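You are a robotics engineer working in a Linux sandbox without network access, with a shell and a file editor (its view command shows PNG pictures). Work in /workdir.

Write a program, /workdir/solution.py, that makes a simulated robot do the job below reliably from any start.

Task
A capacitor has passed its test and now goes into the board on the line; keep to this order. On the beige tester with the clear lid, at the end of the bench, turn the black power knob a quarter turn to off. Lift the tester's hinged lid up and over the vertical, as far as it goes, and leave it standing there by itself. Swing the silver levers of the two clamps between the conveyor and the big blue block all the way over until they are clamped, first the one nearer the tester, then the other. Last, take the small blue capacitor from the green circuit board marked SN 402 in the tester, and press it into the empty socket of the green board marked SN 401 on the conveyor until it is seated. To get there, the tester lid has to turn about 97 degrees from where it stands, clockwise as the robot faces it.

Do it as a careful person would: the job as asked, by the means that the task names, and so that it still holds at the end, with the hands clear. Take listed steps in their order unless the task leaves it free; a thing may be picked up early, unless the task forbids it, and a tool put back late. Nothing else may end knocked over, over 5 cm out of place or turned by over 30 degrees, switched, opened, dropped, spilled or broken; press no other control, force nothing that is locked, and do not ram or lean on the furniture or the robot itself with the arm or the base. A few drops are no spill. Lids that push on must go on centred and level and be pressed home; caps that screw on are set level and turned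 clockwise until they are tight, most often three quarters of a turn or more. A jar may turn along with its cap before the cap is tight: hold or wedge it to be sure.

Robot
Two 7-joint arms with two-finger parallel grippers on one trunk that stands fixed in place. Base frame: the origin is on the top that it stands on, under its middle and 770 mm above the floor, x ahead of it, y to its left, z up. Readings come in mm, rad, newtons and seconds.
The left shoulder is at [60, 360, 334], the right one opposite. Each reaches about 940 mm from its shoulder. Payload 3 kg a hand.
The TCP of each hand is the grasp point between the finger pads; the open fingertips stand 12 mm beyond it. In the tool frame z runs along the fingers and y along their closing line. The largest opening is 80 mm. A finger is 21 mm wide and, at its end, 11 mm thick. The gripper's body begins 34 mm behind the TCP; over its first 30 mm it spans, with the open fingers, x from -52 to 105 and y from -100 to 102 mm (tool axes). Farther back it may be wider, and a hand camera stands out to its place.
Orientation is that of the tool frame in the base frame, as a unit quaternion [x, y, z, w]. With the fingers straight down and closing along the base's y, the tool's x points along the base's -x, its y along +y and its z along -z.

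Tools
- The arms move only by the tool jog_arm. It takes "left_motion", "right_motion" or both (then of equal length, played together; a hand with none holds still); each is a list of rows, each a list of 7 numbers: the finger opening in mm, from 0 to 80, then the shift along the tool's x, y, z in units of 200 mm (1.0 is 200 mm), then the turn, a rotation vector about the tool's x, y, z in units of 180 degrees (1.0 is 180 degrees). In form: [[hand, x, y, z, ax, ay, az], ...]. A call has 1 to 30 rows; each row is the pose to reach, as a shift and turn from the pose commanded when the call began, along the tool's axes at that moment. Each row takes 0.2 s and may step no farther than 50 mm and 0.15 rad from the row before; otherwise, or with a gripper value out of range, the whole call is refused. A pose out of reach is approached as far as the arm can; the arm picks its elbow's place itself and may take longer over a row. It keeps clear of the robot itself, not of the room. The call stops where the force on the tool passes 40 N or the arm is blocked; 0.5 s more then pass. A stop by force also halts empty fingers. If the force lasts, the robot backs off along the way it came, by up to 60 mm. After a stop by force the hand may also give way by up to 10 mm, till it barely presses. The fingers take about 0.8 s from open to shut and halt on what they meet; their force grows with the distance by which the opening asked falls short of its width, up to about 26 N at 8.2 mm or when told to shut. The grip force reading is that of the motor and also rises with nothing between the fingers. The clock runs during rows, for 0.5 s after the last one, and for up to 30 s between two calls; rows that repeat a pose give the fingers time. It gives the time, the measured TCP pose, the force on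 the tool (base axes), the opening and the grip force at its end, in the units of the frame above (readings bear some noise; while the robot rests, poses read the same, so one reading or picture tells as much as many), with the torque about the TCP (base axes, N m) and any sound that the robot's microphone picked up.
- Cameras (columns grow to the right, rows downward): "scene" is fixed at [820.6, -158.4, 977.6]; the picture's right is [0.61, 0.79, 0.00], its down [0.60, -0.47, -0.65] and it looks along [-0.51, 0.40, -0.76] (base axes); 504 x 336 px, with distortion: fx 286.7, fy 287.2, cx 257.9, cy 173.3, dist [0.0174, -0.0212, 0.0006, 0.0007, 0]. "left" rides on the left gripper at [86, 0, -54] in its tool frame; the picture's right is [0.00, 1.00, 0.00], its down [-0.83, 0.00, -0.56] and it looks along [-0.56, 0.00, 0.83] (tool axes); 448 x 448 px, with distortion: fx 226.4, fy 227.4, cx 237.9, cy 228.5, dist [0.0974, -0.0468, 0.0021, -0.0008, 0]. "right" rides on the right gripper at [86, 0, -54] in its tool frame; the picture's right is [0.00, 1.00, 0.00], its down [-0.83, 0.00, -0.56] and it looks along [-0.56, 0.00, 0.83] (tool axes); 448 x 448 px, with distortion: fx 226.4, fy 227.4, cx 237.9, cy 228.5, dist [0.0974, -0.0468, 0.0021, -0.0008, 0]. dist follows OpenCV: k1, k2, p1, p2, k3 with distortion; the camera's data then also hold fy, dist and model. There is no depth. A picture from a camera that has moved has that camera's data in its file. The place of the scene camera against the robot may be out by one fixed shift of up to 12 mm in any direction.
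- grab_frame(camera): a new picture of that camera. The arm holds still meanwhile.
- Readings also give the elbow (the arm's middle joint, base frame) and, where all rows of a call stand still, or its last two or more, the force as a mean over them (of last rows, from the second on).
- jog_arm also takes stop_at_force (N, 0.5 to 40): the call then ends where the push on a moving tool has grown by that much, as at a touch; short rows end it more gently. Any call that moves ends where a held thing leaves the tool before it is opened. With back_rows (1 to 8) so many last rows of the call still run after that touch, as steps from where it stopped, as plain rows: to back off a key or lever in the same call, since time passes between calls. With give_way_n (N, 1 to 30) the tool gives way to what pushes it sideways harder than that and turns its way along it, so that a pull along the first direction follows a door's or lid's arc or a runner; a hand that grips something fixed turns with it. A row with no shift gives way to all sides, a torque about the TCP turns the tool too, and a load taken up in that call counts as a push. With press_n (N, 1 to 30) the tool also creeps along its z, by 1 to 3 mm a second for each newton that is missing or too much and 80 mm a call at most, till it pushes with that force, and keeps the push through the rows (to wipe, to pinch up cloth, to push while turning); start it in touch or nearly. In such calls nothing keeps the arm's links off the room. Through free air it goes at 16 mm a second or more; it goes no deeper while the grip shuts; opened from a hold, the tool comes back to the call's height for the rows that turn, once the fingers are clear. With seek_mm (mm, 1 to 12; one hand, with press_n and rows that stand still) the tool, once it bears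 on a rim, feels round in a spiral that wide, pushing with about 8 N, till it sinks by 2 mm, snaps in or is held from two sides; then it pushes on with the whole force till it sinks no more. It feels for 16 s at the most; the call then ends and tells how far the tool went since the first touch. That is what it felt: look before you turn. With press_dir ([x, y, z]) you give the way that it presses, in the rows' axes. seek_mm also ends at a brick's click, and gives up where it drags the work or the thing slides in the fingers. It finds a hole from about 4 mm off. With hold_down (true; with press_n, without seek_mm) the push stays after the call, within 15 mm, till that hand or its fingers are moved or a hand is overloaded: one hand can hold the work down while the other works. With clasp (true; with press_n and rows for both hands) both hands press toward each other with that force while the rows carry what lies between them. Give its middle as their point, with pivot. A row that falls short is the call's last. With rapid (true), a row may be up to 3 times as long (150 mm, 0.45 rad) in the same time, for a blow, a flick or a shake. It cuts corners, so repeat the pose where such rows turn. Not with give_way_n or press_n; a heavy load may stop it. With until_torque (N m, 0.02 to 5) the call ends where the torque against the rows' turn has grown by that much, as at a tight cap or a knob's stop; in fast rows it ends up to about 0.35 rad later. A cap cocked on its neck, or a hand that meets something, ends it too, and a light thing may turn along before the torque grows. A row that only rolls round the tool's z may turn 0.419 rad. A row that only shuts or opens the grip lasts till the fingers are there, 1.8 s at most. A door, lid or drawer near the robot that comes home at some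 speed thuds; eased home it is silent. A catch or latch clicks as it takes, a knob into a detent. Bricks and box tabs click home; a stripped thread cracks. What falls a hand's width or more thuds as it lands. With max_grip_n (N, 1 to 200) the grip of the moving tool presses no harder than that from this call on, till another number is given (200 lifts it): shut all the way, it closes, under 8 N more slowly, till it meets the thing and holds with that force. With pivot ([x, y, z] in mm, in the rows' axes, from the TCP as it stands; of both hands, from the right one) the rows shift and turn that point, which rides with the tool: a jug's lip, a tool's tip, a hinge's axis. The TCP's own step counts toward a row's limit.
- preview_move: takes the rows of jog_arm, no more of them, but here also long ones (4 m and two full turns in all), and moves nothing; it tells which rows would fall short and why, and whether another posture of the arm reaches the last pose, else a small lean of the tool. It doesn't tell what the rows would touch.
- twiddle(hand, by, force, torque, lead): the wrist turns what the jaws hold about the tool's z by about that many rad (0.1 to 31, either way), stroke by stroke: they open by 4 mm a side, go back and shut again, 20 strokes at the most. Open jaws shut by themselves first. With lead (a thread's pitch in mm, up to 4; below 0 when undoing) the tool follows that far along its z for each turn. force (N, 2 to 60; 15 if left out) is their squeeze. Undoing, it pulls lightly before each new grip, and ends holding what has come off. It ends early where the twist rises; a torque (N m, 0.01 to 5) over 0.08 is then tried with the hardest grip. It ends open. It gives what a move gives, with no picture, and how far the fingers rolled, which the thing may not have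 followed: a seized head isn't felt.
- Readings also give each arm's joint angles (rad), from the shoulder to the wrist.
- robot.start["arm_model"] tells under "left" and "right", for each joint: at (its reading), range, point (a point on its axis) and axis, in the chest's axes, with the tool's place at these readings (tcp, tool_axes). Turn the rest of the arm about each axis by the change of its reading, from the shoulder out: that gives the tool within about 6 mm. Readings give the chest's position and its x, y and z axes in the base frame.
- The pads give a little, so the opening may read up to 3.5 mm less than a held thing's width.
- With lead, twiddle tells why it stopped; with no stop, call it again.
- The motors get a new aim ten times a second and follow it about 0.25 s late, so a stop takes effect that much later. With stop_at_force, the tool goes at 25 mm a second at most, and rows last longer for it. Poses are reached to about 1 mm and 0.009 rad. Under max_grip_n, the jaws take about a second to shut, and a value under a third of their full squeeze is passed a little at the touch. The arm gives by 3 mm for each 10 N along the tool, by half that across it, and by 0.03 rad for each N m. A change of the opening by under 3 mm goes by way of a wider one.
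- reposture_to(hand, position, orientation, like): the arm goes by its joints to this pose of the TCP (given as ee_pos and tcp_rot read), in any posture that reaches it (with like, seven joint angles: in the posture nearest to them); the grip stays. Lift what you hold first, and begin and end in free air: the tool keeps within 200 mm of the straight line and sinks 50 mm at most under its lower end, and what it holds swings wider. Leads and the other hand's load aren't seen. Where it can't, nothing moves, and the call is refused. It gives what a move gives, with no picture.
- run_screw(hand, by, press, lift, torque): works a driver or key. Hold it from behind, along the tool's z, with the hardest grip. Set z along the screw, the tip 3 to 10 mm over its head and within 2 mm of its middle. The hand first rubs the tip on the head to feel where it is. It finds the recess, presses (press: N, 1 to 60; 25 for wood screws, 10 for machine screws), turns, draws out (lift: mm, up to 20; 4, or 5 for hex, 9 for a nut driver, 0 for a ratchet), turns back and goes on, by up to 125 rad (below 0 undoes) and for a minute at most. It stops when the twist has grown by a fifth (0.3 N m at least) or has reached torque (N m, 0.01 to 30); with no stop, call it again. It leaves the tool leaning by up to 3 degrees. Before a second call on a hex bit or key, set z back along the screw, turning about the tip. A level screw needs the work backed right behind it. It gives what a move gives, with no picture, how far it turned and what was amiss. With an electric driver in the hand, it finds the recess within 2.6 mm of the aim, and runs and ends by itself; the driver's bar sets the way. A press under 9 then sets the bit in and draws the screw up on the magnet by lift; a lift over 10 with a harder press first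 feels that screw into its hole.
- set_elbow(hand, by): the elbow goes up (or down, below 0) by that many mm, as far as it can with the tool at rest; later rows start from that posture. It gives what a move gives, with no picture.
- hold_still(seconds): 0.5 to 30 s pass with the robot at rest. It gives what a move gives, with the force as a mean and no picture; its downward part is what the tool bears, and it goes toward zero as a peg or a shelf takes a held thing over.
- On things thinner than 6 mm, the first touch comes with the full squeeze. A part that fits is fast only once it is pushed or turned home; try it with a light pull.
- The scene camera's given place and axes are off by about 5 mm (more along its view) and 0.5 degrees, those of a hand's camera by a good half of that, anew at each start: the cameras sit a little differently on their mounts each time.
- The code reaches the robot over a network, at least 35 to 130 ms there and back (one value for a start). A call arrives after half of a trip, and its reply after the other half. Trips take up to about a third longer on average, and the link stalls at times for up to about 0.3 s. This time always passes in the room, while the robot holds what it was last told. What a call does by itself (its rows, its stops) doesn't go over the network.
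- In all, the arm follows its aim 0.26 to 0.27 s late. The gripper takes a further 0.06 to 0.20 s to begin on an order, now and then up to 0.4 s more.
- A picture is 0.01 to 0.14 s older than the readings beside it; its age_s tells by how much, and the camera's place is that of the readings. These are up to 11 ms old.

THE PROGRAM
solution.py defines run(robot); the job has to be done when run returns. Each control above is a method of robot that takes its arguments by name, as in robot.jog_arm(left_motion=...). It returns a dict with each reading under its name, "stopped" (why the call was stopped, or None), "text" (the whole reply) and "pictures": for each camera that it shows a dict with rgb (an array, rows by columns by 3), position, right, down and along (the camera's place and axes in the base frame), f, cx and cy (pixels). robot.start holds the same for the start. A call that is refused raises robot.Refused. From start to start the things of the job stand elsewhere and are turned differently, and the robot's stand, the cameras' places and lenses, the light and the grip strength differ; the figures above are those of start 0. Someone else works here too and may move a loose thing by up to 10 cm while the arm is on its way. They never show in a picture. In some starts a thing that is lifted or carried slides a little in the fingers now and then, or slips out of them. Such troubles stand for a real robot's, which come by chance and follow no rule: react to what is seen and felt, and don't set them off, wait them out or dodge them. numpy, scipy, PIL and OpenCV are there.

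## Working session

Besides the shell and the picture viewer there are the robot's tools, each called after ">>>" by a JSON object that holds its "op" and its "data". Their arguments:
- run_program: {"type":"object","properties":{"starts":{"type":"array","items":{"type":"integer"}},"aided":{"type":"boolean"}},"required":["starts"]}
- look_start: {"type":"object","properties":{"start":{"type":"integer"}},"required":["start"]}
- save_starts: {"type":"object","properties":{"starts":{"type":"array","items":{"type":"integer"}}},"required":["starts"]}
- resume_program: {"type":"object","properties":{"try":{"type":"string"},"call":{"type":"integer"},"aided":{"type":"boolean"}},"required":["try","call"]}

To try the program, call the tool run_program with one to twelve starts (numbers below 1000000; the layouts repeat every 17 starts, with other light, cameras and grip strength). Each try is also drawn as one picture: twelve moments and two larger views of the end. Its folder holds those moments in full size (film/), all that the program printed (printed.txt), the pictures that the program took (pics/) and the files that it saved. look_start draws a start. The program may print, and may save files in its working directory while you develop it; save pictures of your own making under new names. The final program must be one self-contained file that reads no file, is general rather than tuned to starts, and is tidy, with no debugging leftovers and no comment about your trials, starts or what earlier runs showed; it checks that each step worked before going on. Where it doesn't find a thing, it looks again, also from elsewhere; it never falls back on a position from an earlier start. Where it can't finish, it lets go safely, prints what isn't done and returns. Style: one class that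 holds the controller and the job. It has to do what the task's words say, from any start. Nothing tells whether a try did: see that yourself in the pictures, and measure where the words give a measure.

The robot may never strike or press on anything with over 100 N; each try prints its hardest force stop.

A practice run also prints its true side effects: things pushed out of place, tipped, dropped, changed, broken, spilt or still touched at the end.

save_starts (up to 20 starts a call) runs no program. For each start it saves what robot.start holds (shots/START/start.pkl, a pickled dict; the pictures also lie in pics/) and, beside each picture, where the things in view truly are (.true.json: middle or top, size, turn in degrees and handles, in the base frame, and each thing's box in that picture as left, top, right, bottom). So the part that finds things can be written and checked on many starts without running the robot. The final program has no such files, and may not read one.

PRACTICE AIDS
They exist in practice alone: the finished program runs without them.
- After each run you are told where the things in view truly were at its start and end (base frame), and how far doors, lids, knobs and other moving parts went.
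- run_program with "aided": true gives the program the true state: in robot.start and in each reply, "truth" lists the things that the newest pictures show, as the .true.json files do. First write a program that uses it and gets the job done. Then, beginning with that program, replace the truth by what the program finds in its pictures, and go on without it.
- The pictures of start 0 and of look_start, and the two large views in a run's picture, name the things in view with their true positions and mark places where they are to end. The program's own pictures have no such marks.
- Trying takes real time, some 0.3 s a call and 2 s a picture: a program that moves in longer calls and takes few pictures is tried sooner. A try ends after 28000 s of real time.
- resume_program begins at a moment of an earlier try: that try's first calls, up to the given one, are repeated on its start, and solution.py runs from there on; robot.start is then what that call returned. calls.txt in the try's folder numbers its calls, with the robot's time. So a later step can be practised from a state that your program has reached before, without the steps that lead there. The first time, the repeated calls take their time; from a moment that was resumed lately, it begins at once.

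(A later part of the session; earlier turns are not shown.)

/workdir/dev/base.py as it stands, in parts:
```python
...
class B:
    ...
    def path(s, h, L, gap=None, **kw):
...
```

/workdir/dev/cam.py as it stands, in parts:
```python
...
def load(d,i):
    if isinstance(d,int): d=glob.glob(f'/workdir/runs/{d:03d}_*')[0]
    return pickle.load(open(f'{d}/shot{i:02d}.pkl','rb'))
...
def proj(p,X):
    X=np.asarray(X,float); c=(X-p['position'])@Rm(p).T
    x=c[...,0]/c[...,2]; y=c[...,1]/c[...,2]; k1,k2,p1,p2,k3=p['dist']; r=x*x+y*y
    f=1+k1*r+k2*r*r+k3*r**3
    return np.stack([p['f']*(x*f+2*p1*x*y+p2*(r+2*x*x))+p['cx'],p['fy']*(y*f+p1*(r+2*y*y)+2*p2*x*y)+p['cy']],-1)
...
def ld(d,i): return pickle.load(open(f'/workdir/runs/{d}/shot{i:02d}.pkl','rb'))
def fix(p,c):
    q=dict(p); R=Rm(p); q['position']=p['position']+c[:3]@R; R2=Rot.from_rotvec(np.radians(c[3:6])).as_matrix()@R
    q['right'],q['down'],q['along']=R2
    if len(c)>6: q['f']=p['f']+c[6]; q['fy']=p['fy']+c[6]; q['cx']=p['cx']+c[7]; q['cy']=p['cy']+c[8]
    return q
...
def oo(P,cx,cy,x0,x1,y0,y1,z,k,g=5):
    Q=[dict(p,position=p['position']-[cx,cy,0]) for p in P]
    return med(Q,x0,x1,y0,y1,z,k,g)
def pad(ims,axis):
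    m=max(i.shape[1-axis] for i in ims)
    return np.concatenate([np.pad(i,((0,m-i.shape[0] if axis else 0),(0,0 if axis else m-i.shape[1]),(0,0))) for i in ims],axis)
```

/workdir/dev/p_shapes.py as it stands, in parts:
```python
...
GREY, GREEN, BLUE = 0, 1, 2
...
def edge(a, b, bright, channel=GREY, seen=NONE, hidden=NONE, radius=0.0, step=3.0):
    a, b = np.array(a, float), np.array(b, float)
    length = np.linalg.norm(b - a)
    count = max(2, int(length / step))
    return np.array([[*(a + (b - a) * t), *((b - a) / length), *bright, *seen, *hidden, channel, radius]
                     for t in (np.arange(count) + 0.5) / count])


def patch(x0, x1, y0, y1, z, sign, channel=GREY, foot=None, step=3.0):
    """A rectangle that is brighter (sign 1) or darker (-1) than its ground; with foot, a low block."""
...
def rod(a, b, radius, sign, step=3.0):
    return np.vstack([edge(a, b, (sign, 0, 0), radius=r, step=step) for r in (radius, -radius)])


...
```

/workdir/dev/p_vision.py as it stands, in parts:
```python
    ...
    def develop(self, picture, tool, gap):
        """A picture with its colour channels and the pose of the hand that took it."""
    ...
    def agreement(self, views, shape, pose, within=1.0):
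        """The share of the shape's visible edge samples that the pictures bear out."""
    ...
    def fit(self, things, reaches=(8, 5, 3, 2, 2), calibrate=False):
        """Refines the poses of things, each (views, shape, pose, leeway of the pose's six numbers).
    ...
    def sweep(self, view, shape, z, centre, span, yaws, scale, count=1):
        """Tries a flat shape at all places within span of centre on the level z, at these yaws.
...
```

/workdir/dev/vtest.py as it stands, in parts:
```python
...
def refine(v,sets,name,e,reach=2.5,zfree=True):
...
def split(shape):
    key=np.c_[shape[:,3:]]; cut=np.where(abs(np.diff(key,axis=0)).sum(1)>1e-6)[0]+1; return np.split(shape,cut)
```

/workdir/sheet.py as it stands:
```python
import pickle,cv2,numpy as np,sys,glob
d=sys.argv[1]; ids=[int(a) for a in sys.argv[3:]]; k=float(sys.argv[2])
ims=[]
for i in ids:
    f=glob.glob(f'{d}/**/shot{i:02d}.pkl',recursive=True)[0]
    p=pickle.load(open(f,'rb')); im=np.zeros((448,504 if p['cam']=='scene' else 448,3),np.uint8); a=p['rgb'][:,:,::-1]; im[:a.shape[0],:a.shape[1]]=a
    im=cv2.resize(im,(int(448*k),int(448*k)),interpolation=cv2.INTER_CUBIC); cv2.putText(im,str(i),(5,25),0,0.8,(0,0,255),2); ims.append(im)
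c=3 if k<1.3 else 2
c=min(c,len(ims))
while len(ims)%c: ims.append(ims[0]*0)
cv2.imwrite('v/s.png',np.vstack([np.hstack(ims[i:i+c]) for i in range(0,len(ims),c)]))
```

View /workdir/v/s.png

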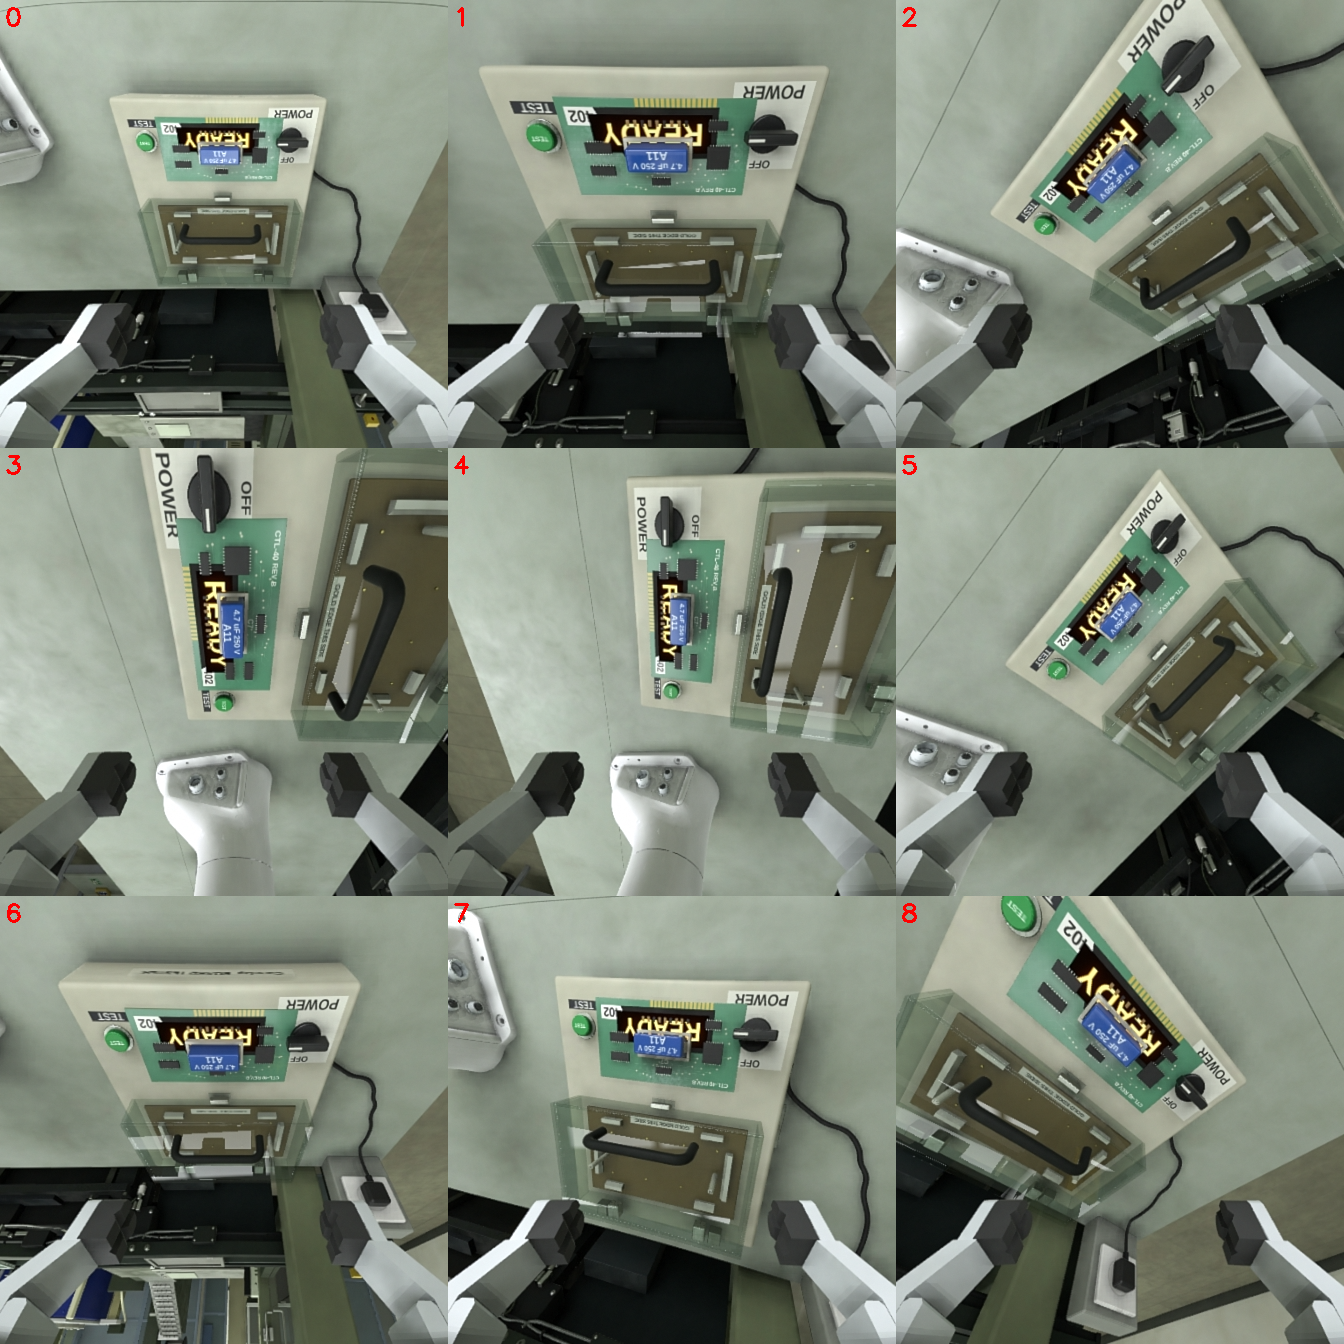

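```bash
cd /workdir; python3 sheet.py runs/009_start0 1 3 5 9 11 19 20 22 23 26; python3 -c "
import pickle;print(pickle.load(open('dev/calib.pkl','rb')))"; cat tbl.py | head -30; python3 tbl.py 2>/dev/null | head -40
```

```text
{'008_start0': array([ 5.01664042, -1.5081945 ,  4.32236667,  0.21046702,  0.23878719,
        0.16721009]), '008_start5': array([ 5.38959988,  0.92062427, -4.22933224,  0.08733301, -0.02255392,
       -0.23695499]), '008_start8': array([ 2.75621953, -1.77445516, -2.37515575,  0.3190983 ,  0.22666329,
        0.06530554])}
import json,pickle
for s in range(17):
    T={}
    for c in ['scene','left','right']:
        for t in json.load(open(f'shots/{s}/pics/000_{c}.true.json'))['things']:
            k=t['name']
            if k=='circuit board': k+=str(int(t['centre'][2]>110))
            T[k]=t
    st=pickle.load(open(f'shots/{s}/start.pkl','rb'))
    print('==',s,st['left_ee_pos'],st['left_tcp_rot'],st['right_ee_pos'],st['right_tcp_rot'],st['chest position'],st['pictures']['scene']['position'])
    for k,t in T.items():
        print('   ',k,{a:b for a,b in t.items() if a not in('name','box','moves','size','foot_top_z','tilt','shut_open')})
== 0 [68.9, 779.7, 461.8] [0.0, 1.0, 0.0, 0.0] [525.5, 24.0, 417.8] [0.0, 1.0, 0.0, 0.0] [0.1, 0.1, 334.0] [ 820.6 -158.4  977.6]
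    tester power switch {'centre': [45.0, 800.0, 70.0], 'handles': [[45.0, 800.0, 75.0]], 'axis': [0.0, 0.0, -1.0], 'pivot': [45.0, 800.0, 60.0], 'now': 90.0}
    tester lid {'centre': [200.0, 710.0, 94.0], 'handles': [[150.0, 710.0, 138.0]], 'axis': [0.0, 1.0, 0.0], 'pivot': [287.0, 710.0, 70.0], 'now': -0.0}
    left swing clamp {'centre': [664.0, 151.0, 199.0], 'handles': [[676.0, 111.0, 212.0]], 'axis': [0.0, 0.0, 1.0], 'pivot': [667.0, 126.0, 198.0], 'now': 0.0}
    right swing clamp {'centre': [664.0, 23.0, 198.0], 'handles': [[676.0, -16.0, 210.0]], 'axis': [0.0, 0.0, 1.0], 'pivot': [667.0, -1.0, 196.0], 'now': 0.0}
    blue capacitor {'centre': [60.0, 710.0, 73.0], 'yaw': -90.0}
    board SN 401 socket {'top': [574.0, 74.0, 157.0], 'yaw': -90.0}
    circuit board1 {'centre': [574.0, 74.0, 159.0], 'yaw': -90.0}
    board carrier {'centre': [574.0, 74.0, 156.0], 'yaw': -90.0}
    circuit board0 {'centre': [60.0, 710.0, 64.0], 'yaw': -90.0}
    test button {'centre': [48.0, 615.0, 65.0], 'handles': [[48.0, 615.0, 69.0]], 'axis': [0.0, 0.0, -1.0], 'now': -0.0}
== 1 [68.9, 779.7, 461.2] [0.0, 1.0, 0.0, 0.0] [481.7, 57.6, 441.6] [0.0, 1.0, 0.0, 0.0] [0.1, -0.1, 333.9] [1008.8  -54.6  811.4]
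    tester power switch {'centre': [-5.0, 800.0, 70.0], 'handles': [[-5.0, 800.0, 75.0]], 'axis': [0.0, 0.0, -1.0], 'pivot': [-5.0, 800.0, 60.0], 'now': 90.0}
    tester lid {'centre': [150.0, 710.0, 94.0], 'handles': [[100.0, 710.0, 138.0]], 'axis': [0.0, 1.0, 0.0], 'pivot': [237.0, 710.0, 70.0], 'now': -0.0}
    left swing clamp {'centre': [614.0, 151.0, 199.0], 'handles': [[626.0, 111.0, 212.0]], 'axis': [0.0, 0.0, 1.0], 'pivot': [617.0, 126.0, 198.0], 'now': 0.0}
    right swing clamp {'centre': [614.0, 23.0, 198.0], 'handles': [[626.0, -16.0, 210.0]], 'axis': [0.0, 0.0, 1.0], 'pivot': [617.0, -1.0, 196.0], 'now': 0.0}
    blue capacitor {'centre': [-3.0, 710.0, 73.0], 'yaw': -90.0}
    board SN 401 socket {'top': [524.0, 74.0, 157.0], 'yaw': -90.0}
    circuit board1 {'centre': [524.0, 74.0, 159.0], 'yaw': -90.0}
    board carrier {'centre': [524.0, 74.0, 156.0], 'yaw': -90.0}
    circuit board0 {'centre': [-3.0, 710.0, 64.0], 'yaw': -90.0}
    test button {'centre': [-2.0, 615.0, 65.0], 'handles': [[-2.0, 615.0, 69.0]], 'axis': [0.0, 0.0, -1.0], 'now': -0.0}
== 2 [381.3, 409.9, 459.4] [0.0, 1.0, 0.0, 0.0] [554.3, 13.1, 394.7] [0.0, 1.0, 0.0, 0.0] [-0.1, 0.1, 334.1] [-226.4 1053.3  753.5]
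    tester power switch {'centre': [45.0, 800.0, 70.0], 'handles': [[45.0, 800.0, 75.0]], 'axis': [0.0, 0.0, -1.0], 'pivot': [45.0, 800.0, 60.0], 'now': 90.0}
    tester lid {'centre': [200.0, 710.0, 94.0], 'handles': [[150.0, 710.0, 138.0]], 'axis': [0.0, 1.0, 0.0], 'pivot': [287.0, 710.0, 70.0], 'now': -0.0}
    left swing clamp {'centre': [664.0, 151.0, 199.0], 'handles': [[676.0, 111.0, 212.0]], 'axis': [0.0, 0.0, 1.0], 'pivot': [667.0, 126.0, 198.0], 'now': 0.0}
    right swing clamp {'centre': [664.0, 23.0, 198.0], 'handles': [[676.0, -16.0, 210.0]], 'axis': [0.0, 0.0, 1.0], 'pivot': [667.0, -1.0, 196.0], 'now': 0.0}
    blue capacitor {'centre': [42.0, 710.0, 73.0], 'yaw': -90.0}
    board SN 401 socket {'top': [574.0, 74.0, 157.0], 'yaw': -90.0}
    circuit board1 {'centre': [574.0, 74.0, 159.0], 'yaw': -90.0}
    board carrier {'centre': [574.0, 609.0, 156.0], 'yaw': -90.0}
== 3 [68.8, 779.8, 452.6] [0.0, 1.0, 0.0, 0.0] [483.5, 39.7, 397.5] [0.0, 1.0, 0.0, 0.0] [-0.1, 0.0, 333.9] [1018.9   17.5  838.7]
    tester power switch {'centre': [-5.0, 800.0, 70.0], 'handles': [[-5.0, 800.0, 75.0]], 'axis': [0.0, 0.0, -1.0], 'pivot': [-5.0, 800.0, 60.0], 'now': 90.0}
    tester lid {'centre': [150.0, 710.0, 94.0], 'handles': [[100.0, 710.0, 138.0]], 'axis': [0.0, 1.0, 0.0], 'pivot': [237.0, 710.0, 70.0], 'now': -0.0}
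    left swing clamp {'centre': [614.0, 151.0, 199.0], 'handles': [[626.0, 111.0, 212.0]], 'axis': [0.0, 0.0, 1.0], 'pivot': [617.0, 126.0, 198.0], 'now': 0.0}
    right swing clamp {'centre': [614.0, 23.0, 198.0], 'handles': [[626.0, -16.0, 210.0]], 'axis': [0.0, 0.0, 1.0], 'pivot': [617.0, -1.0, 196.0], 'now': 0.0}
    blue capacitor {'centre': [19.0, 710.0, 73.0], 'yaw': -90.0}
    board SN 401 socket {'top': [524.0, 74.0, 157.0], 'yaw': -90.0}
    circuit board1 {'centre': [524.0, 74.0, 159.0], 'yaw': -90.0}
    board carrier {'centre': [524.0, 74.0, 156.0], 'yaw': -90.0}
```

View /workdir/v/s.png

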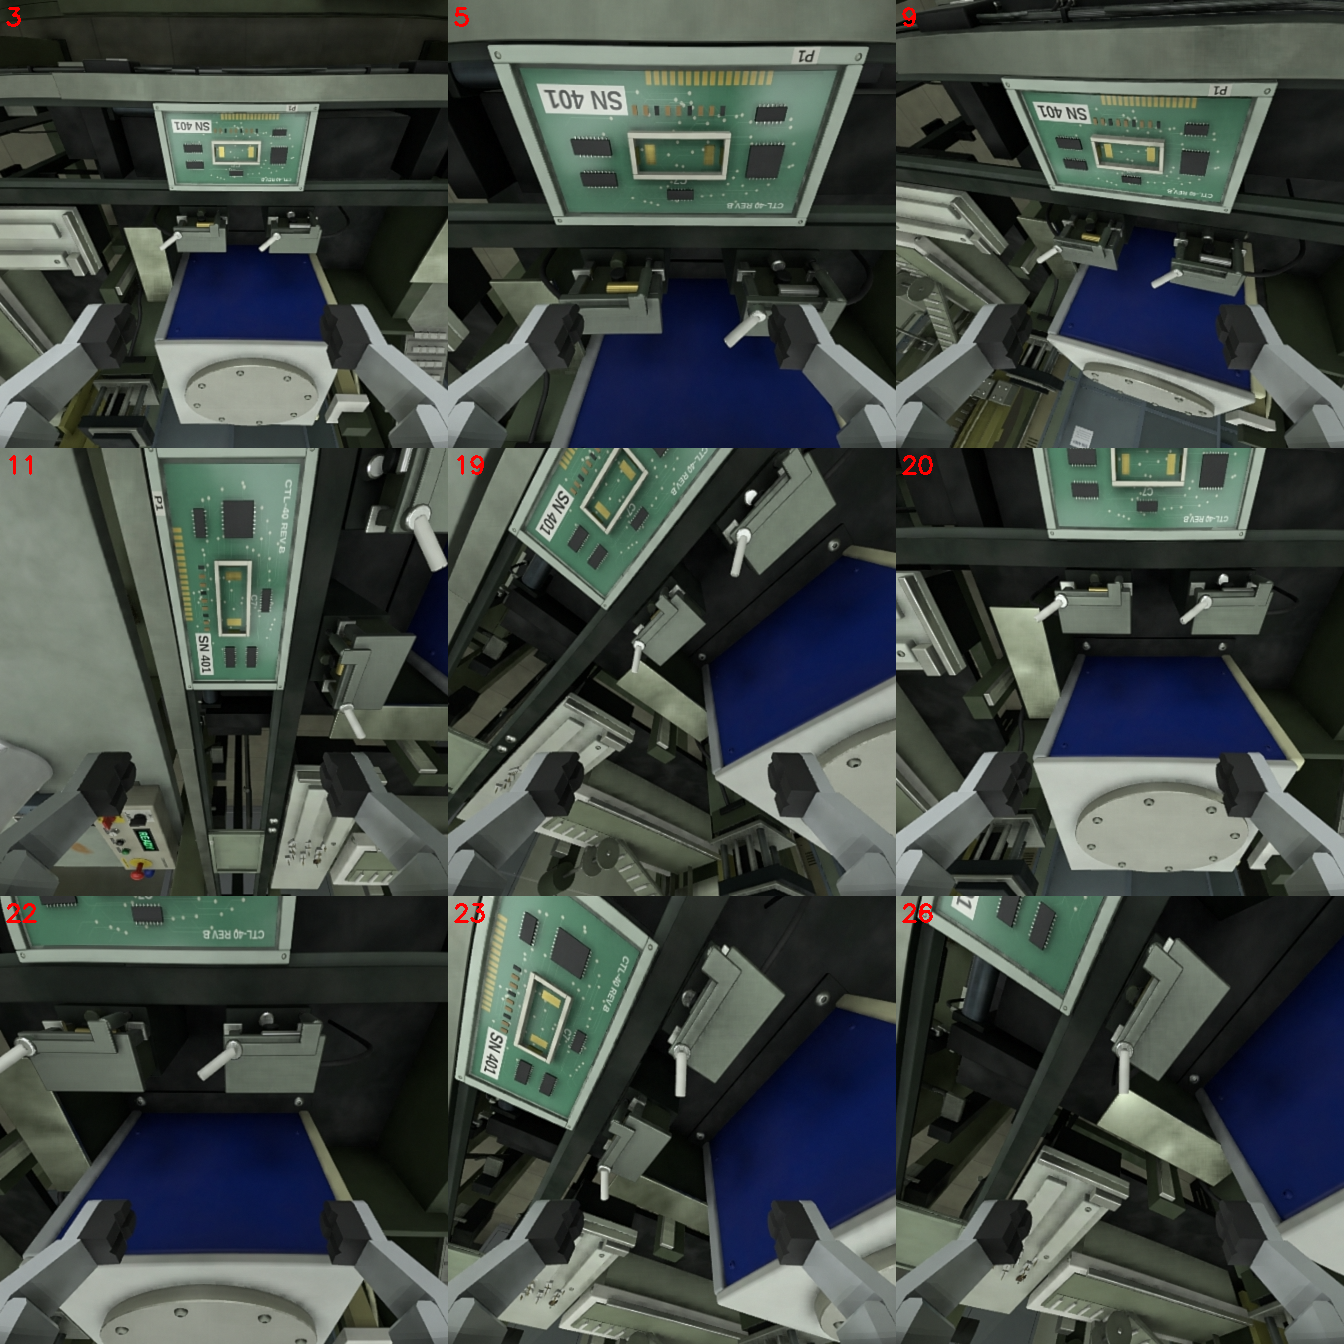

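```bash
cd /workdir; python3 - <<'E'
import json,pickle
for s in range(17):
    T=set()
    for c in ['scene','left','right']:
        for t in json.load(open(f'shots/{s}/pics/000_{c}.true.json'))['things']:
            if 'clamp' in t['name'] or 'lid' in t['name'] or 'button' in t['name']: continue
            T.add((t['name'].replace('circuit ','').replace('tester power ','').replace('blue capacitor','cap').replace('board SN 401 ',''),tuple(int(x) for x in t.get('centre',t.get('top'))),t.get('yaw')))
    st=pickle.load(open(f'shots/{s}/start.pkl','rb'))
    print(s,[int(x) for x in st['left_ee_pos']],[int(x) for x in st['right_ee_pos']],' '.join(f'{a}{b}' for a,b,c in sorted(T)).replace(', ',','), set(c for a,b,c in T))
E
python3 - <<'E'
import cv2,numpy as np
ims=[cv2.imread(f'/workdir/shots/{s}/pics/000_left.png') for s in (1,2,4,7,12,16)]
cv2.imwrite('/workdir/v/s.png',np.vstack([np.hstack(ims[:3]),np.hstack(ims[3:])]))
E
```

```text
0 [68, 779, 461] [525, 24, 417] board(60,710,64) board(574,74,159) board carrier(574,74,156) cap(60,710,73) socket(574,74,157) switch(45,800,70) {None, -90.0}
1 [68, 779, 461] [481, 57, 441] board(-3,710,64) board(524,74,159) board carrier(524,74,156) cap(-3,710,73) socket(524,74,157) switch(-5,800,70) {None, -90.0}
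2 [381, 409, 459] [554, 13, 394] board(574,74,159) board carrier(574,74,156) board carrier(574,609,156) cap(42,710,73) socket(574,74,157) switch(45,800,70) {None, -90.0}
3 [68, 779, 452] [483, 39, 397] board(19,710,64) board(524,74,159) board carrier(524,74,156) cap(19,710,73) socket(524,74,157) switch(-5,800,70) {None, -90.0}
4 [68, 779, 460] [586, 31, 383] board(-9,710,64) board(524,74,159) board carrier(524,74,156) cap(-9,710,74) left socket contact(524,100,159) socket(524,74,157) switch(-5,800,70) {None, -90.0}
5 [68, 779, 487] [484, 28, 480] board(42,660,64) board(574,24,159) board carrier(574,24,156) cap(42,660,73) socket(574,24,157) switch(45,750,70) {None, -90.0}
6 [68, 779, 482] [479, 76, 404] board(-15,710,64) board(524,74,159) board carrier(524,74,156) cap(-15,710,73) socket(524,74,157) switch(-5,800,70) {None, -90.0}
7 [68, 779, 454] [511, 99, 455] board(23,710,64) board(524,74,159) board carrier(524,74,156) cap(23,710,73) socket(524,74,157) switch(-5,800,70) {None, -90.0}
8 [68, 779, 411] [479, 73, 472] board(-16,710,64) board(524,74,159) board carrier(524,74,156) board tester cord(157,936,10) board tester plug(288,980,95) cap(-16,710,73) socket(524,74,157) switch(-5,800,70) {None, -90.0}
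9 [69, 779, 446] [482, 52, 423] board(33,710,64) board(524,74,159) board carrier(524,74,156) cap(33,710,74) socket(524,74,157) switch(-5,800,70) {None, -90.0}
10 [69, 779, 474] [574, 29, 380] board(35,710,64) board(574,74,159) board carrier(574,74,156) cap(35,710,73) socket(574,74,157) switch(45,800,70) {None, -90.0}
11 [68, 779, 470] [482, 52, 466] board(-6,660,64) board(524,24,159) board carrier(524,24,156) cap(-6,660,73) socket(524,24,157) switch(-5,750,70) {None, -90.0}
12 [68, 779, 461] [477, 87, 454] board(67,710,64) board(574,74,159) board carrier(574,74,156) cap(67,710,73) socket(574,74,157) switch(45,800,70) {None, -90.0}
13 [68, 779, 398] [484, 15, 406] board(-4,710,64) board(524,74,159) board carrier(524,74,156) board tester cord(157,936,10) board tester plug(288,980,95) cap(-4,710,73) socket(524,74,157) switch(-5,800,70) {None, -90.0}
14 [69, 779, 487] [540, 96, 380] board(6,660,64) board(524,24,159) board carrier(524,24,156) cap(6,660,73) right socket contact(524,-2,159) socket(524,24,157) switch(-5,750,70) {None, -90.0}
15 [69, 779, 456] [484, 13, 454] board(-4,710,64) board(524,74,159) board carrier(524,74,156) cap(-4,710,73) socket(524,74,157) switch(-5,800,70) {None, -90.0}
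16 [332, 406, 406] [478, 80, 428] board(524,24,159) board carrier(524,24,156) board carrier(524,559,156) cap(6,660,73) socket(524,24,157) switch(-5,750,70) {None, -90.0}
```

View /workdir/v/s.png

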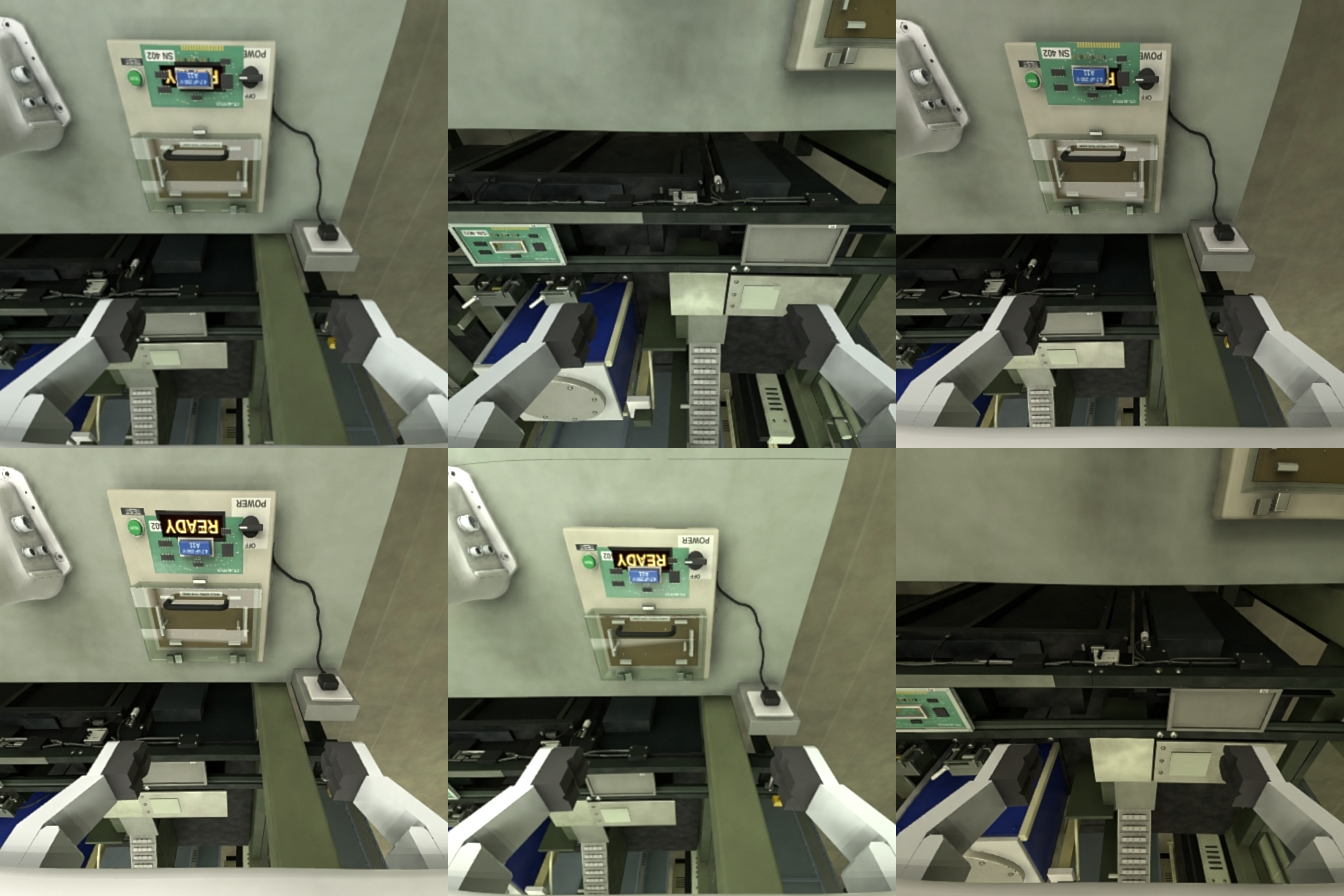

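```bash
cd /workdir; cat > /tmp/o.py <<'E'
import sys; sys.path.insert(0,'dev')
from cam import *
C=pickle.load(open('dev/calib.pkl','rb'))
ims=[]
for d,(cx,cy) in (('008_start0',(45,800)),('008_start8',(-5,800))):
    P=[fix(ld(d,i),C[d]) for i in range(19)]
    ims.append(oo(P,cx,cy,-60,270,-235,55,60,2.4,10))
cv2.imwrite('v/s.png',pad(ims,1))
E
python3 /tmp/o.py
```

```text
(no output)
```

View /workdir/v/s.png

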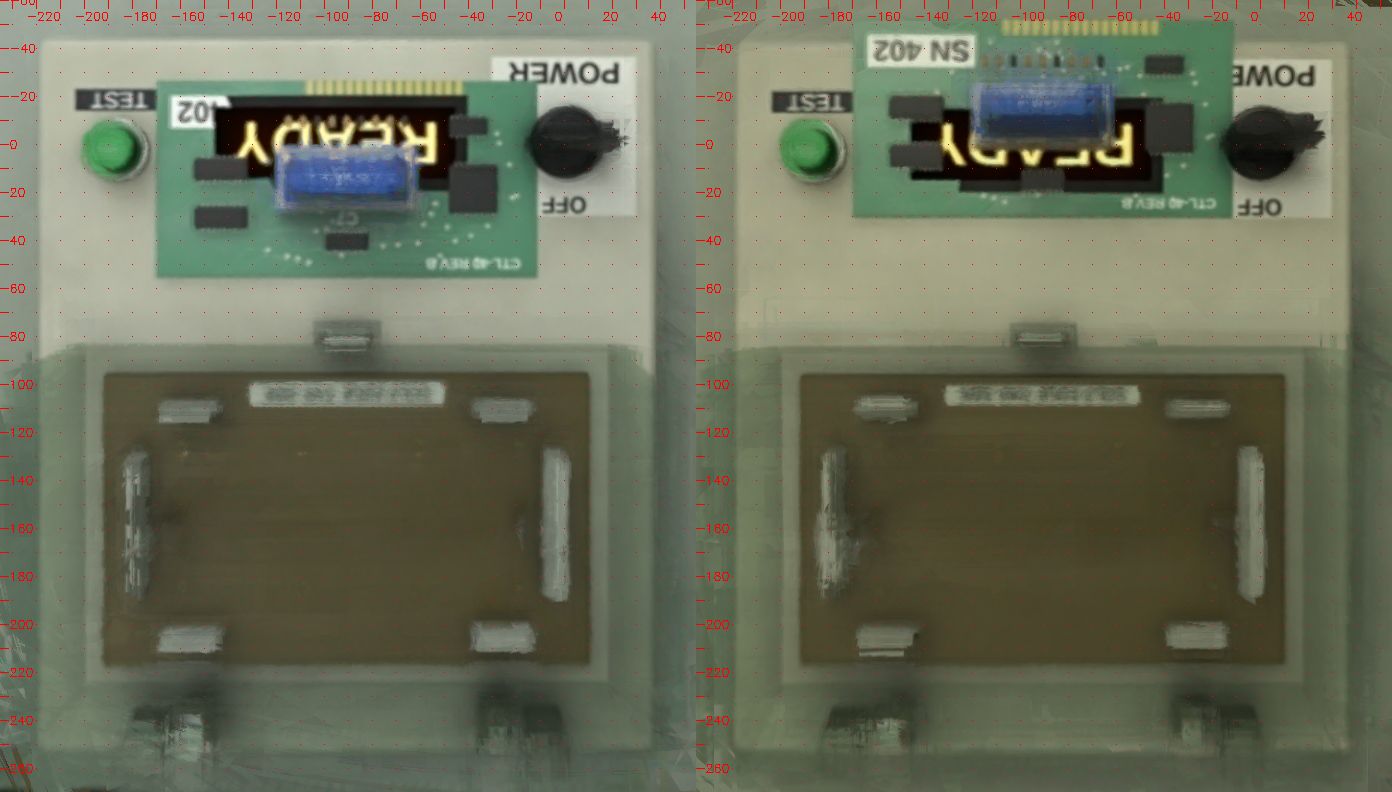

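```bash
cd /workdir; cat > /tmp/r.py <<'E'
exec(open('/workdir/dev/vtest.py').read())
C=pickle.load(open('dev/calib.pkl','rb'))
from cam import fix
v=V(); sets=[]
for d,(cx,cy) in (('008_start0',(45,800)),('008_start5',(45,750)),('008_start8',(-5,800))):
    W=[]
    for i in range(19):
        p=fix(ld(d,i),C[d]); W.append(v.develop(p,(p['left_p'],Rotation.from_quat(p['left_q']).as_matrix()),p['left_gap']))
    sets.append((W,np.array([cx,cy,60,0,0,0.])))
for n,s in dict(plate=patch(96,216,-190,10,1,-1,step=6),plate2=patch(96,216,-190,10,3,-1,foot=0,step=6),lab=patch(99.5,109,-130.5,-49,2,1),power=patch(-35.8,31,-29.3,30.4,0,1),test=patch(-22.2,-13.4,-202.8,-168,0,-1),
  body=patch(-43,255,-218,38,0,-1,GREEN,step=6),bodyg=patch(-43,255,-218,38,0,1,step=6),handle=rod((105,-125,78),(105,-55,78),5,-1)).items():
    for e in split(s): refine(v,sets,n,e,3)
E
python3 /tmp/r.py
```

```text
plate mid [ 96. -90.   1.] -> [ 94.78 -90.     0.8 ] n 1802/1831 mad 0.28
plate mid [216. -90.   1.] -> [215.32 -90.     3.3 ] n 1474/1576 mad 0.25
plate mid [ 156. -190.    1.] -> [ 156.   -190.56    3.33] n 805/832 mad 0.18
plate mid [156.  10.   1.] -> [156.    10.09   1.96] n 1033/1039 mad 0.27
plate2 mid [ 96. -90.   3.] -> [ 95.54 -90.     3.9 ] n 505/522 mad 0.30
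plate2 mid [ 96. -90.   0.] -> [ 94.78 -90.     0.74] n 1302/1309 mad 0.21
plate2 mid [216. -90.   3.] -> [215.14 -90.     3.55] n 1364/1476 mad 0.23
plate2 mid [216. -90.   0.] -> [215.04 -90.    -5.57] n 100/99 mad 0.10
plate2 mid [ 156. -190.    3.] -> [ 156.   -190.52    3.42] n 772/798 mad 0.18
plate2 mid [ 156. -190.    0.] -> [ 156.   -190.99   12.38] n 33/33 mad 0.09
plate2 mid [156.  10.   3.] -> [156.     9.77   2.77] n 925/929 mad 0.25
plate2 mid [156.  10.   0.] -> [156.    10.52   1.64] n 109/110 mad 0.09
lab mid [ 99.5  -89.75   2.  ] -> [ 98.45 -89.75   3.86] n 1420/1474 mad 0.24
lab mid [109.   -89.75   2.  ] -> [107.95 -89.75   3.89] n 1430/1471 mad 0.27
lab mid [ 104.25 -130.5     2.  ] -> [ 104.25 -130.6     4.06] n 101/110 mad 0.17
lab mid [104.25 -49.     2.  ] -> [104.25 -50.19   3.76] n 104/114 mad 0.26
power mid [-35.8    0.55   0.  ] -> [-36.28   0.55   0.03] n 733/894 mad 0.30
power mid [31.    0.55  0.  ] -> [30.16  0.55 -0.27] n 787/1025 mad 0.55
power mid [ -2.4 -29.3   0. ] -> [ -2.4  -28.13   1.71] n 671/1099 mad 0.44
power mid [-2.4 30.4  0. ] -> [-2.4  30.11 -0.55] n 967/1001 mad 0.21
test mid [ -22.2 -185.4    0. ] -> [ -22.66 -185.4     0.18] n 424/423 mad 0.32
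test mid [ -13.4 -185.4    0. ] -> [ -13.33 -185.4     0.08] n 431/432 mad 0.42
test mid [ -17.8 -202.8    0. ] -> [ -17.8  -203.75   -0.55] n 81/80 mad 0.21
test mid [ -17.8 -168.     0. ] -> [ -17.8  -169.53    1.2 ] n 93/92 mad 0.20
body mid [-43. -90.   0.] -> [-45.44 -90.    -4.42] n 898/1911 mad 0.41
body mid [255. -90.   0.] -> [254.74 -90.    -3.22] n 343/1781 mad 0.33
body mid [ 106. -218.    0.] -> [ 106.   -220.01   -2.91] n 599/1945 mad 0.25
body mid [106.  38.   0.] -> [106.    39.21  -3.87] n 1206/2430 mad 0.26
bodyg mid [-43. -90.   0.] -> [-45.09 -90.    -3.62] n 1545/1909 mad 0.41
bodyg mid [255. -90.   0.] -> [254.36 -90.    -2.49] n 1338/1780 mad 0.34
bodyg mid [ 106. -218.    0.] -> [ 106.   -219.63   -2.25] n 1886/1947 mad 0.24
bodyg mid [106.  38.   0.] -> [106.    38.69  -3.92] n 2398/2435 mad 0.31
handle mid [105. -90.  78.] -> [105.02 -90.    77.79] n 1272/1274 mad 0.36
handle mid [105. -90.  78.] -> [105.4 -90.   77.9] n 1289/1290 mad 0.34
```

```bash
cd /workdir; cat > dev/p_models.py <<'E'
TESTER = np.vstack([
    patch(95, 215, -190, 10, 3.5, -1, foot=0.5, step=6), patch(98.3, 108, -130.4, -50, 3.9, 1, step=6),
    edge((-36.2, -8, 0), (-36.2, 29, 0), X), edge((-35, 30, 0), (29, 30, 0), -Y),
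    edge((-22.7, -203, 0), (-22.7, -175, 0), -X), edge((-13.3, -203, 0), (-13.3, -175, 0), X),
    edge((-22, -203.8, 0), (-14, -203.8, 0), -Y), edge((-45, -210, -3.5), (-45, 30, -3.5), X, hidden=-X, step=8),
    edge((-38, -219.6, -2.5), (60, -219.6, -2.5), Y, hidden=-Y, step=8),
    edge((-38, 39, -3.5), (60, 39, -3.5), -Y, hidden=Y, step=8)])
HANDLE = rod((105, -125, 78), (105, -55, 78), 5, -1)
BOARD = np.vstack([
    patch(-34.5, -21.1, -73, -28.3, 0, 1), patch(-41, 41, -79, 79, 0, 1, GREEN, step=6),
    *(patch(*chip, 2, -1, foot=0) for chip in (
        (-8.3, 0.45, -63, -41), (11.85, 20.5, -63, -41), (22.8, 29.55, -9, 9.1), (-25.35, -18.55, 42.15, 58.2),
        (-5.8, 14, 42.2, 62.2)))])
E
cat > /tmp/r.py <<'E'
exec(open('/workdir/dev/vtest.py').read()); exec(open('/workdir/dev/p_models.py').read())
import json,time
v=V(); ims=[]
for s in range(17):
    st=pickle.load(open(f'shots/{s}/start.pkl','rb')); T=[t for c in ('scene','left','right') for t in json.load(open(f'shots/{s}/pics/000_{c}.true.json'))['things'] if 'switch' in t['name']][0]['pivot']
    w=v.develop(st['pictures']['left'],(np.array(st['left_ee_pos']),Rotation.from_quat(st['left_tcp_rot']).as_matrix()),80)
    t=time.time()
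    R=v.sweep(w,TESTER,60,(100,700),330,np.arange(-180,180,4),3,count=3); t1=time.time()-t
    out=[]
    for r,p in R[:2]:
        p2,=v.fit([([w],np.vstack([TESTER,HANDLE]),p,np.array([20,20,10,10,0,0]))],reaches=(6,4,3,2)); out.append((round(float(r),2),p2[:4]-[*T,0],round(v.agreement([w],TESTER,p2),2)))
    print(s,'%.1f'%t1,*out)
E
python3 /tmp/r.py
```

```text
0 1.4 (0.56, array([-3.16, -3.38,  3.82,  0.  ]), np.float64(0.99)) (0.27, array([ 295.45, -183.13,    4.08, -179.92]), np.float64(0.33))
1 1.3 (0.4, array([-2.29, -1.43,  1.68, -0.07]), np.float64(0.88)) (0.25, array([ 331.  , -176.45,    8.52,  176.38]), np.float64(0.27))
2 1.3 (0.23, array([251.79, -98.99,  -6.75,   5.34]), np.float64(0.22)) (0.18, array([ 298.97, -406.74,   -3.07, -180.14]), np.float64(0.2))
3 1.3 (0.37, array([-2.67,  0.52,  1.14, -0.16]), np.float64(0.88)) (0.24, array([ 329.28, -178.41,    5.32,  175.4 ]), np.float64(0.24))
4 1.3 (0.33, array([31.01,  6.16, 10.61, -0.69]), np.float64(0.35)) (0.24, array([ 423.34, -153.7 ,  -19.56,   -1.68]), np.float64(0.58))
5 1.3 (0.49, array([ 0.66, -6.51, -4.42,  0.2 ]), np.float64(1.0)) (0.3, array([364.88,  61.85,   9.96,  87.75]), np.float64(0.35))
6 1.3 (0.47, array([ 4.54,  2.14, -5.11,  0.04]), np.float64(0.87)) (0.27, array([ 302.66, -177.84,   -3.1 , -180.06]), np.float64(0.41))
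7 1.3 (0.44, array([ 0.87, -0.76, -3.67, -0.02]), np.float64(0.88)) (0.26, array([ 338.1 , -181.86,   -1.87, -180.37]), np.float64(0.34))
8 1.3 (0.39, array([ 1.2 , -1.92, -2.81, -0.01]), np.float64(0.8)) (0.25, array([ 336.09, -182.21,   -3.09, -180.06]), np.float64(0.32))
9 1.3 (0.35, array([-3.4 , -2.21,  4.41,  0.29]), np.float64(0.88)) (0.24, array([ 332.63, -170.87,   12.85,  178.08]), np.float64(0.27))
10 1.6 (0.5, array([-2.62, -1.66, -1.87,  0.13]), np.float64(1.0)) (0.27, array([ 297.16, -181.48,   -3.3 , -179.94]), np.float64(0.34))
11 1.4 (0.4, array([ 0.57,  2.02, -3.62, -0.32]), np.float64(0.85)) (0.29, array([343.13,  63.8 ,  17.82,  84.35]), np.float64(0.39))
12 1.4 (0.57, array([-2.66, -4.1 ,  2.84,  0.07]), np.float64(1.0)) (0.27, array([ 307.13, -183.53,    3.15, -179.83]), np.float64(0.46))
13 1.7 (0.43, array([ 1.57,  2.75, -3.51,  0.05]), np.float64(0.82)) (0.27, array([ 335.54, -177.66,   -4.27, -180.09]), np.float64(0.32))
14 1.6 (0.39, array([-2.3 , -4.17,  0.79, -0.08]), np.float64(0.88)) (0.29, array([356.37,  62.79,  25.18,  93.22]), np.float64(0.31))
15 1.6 (0.4, array([-1.72, -2.78,  1.11,  0.33]), np.float64(0.89)) (0.24, array([ 418.68, -153.03,  -11.87,   -1.22]), np.float64(0.61))
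16 1.3 (0.24, array([ 438.78, -372.08,    1.27,    2.69]), np.float64(0.35)) (0.19, array([261.53, -81.37,   4.76,  -3.27]), np.float64(0.21))
```

```bash
cd /workdir; cat > /tmp/o.py <<'E'
import sys; sys.path.insert(0,'dev')
from cam import *
C=pickle.load(open('dev/calib.pkl','rb'))
ims=[]
def crop(p,X,r,k=5):
    u=proj(p,X); x,y=np.clip(np.rint(u-r).astype(int),0,448-2*r); return cv2.resize(p['rgb'][y:y+2*r,x:x+2*r,::-1],None,fx=k,fy=k,interpolation=cv2.INTER_CUBIC)
d='008_start0'
A=[crop(fix(ld(d,i),C[d]),[45,800,70],40,4) for i in (1,3,6,12)]
B=[crop(fix(ld('005_start0',i),C[d]),[45,800,70],40,4) for i in (1,4,8,11)]
D=[crop(fix(ld(d,i),C[d]),[60,710,73],50,3.2) for i in (1,3,6,8)]
E=[crop(fix(ld('009_start0',i),C[d]),[667,126,200],50,3.2) for i in (22,23,24,20)]
cv2.imwrite('v/s.png',np.vstack([np.hstack(x) for x in (A,B,D,E)]))
E
python3 /tmp/o.py
```

```text
(no output)
```

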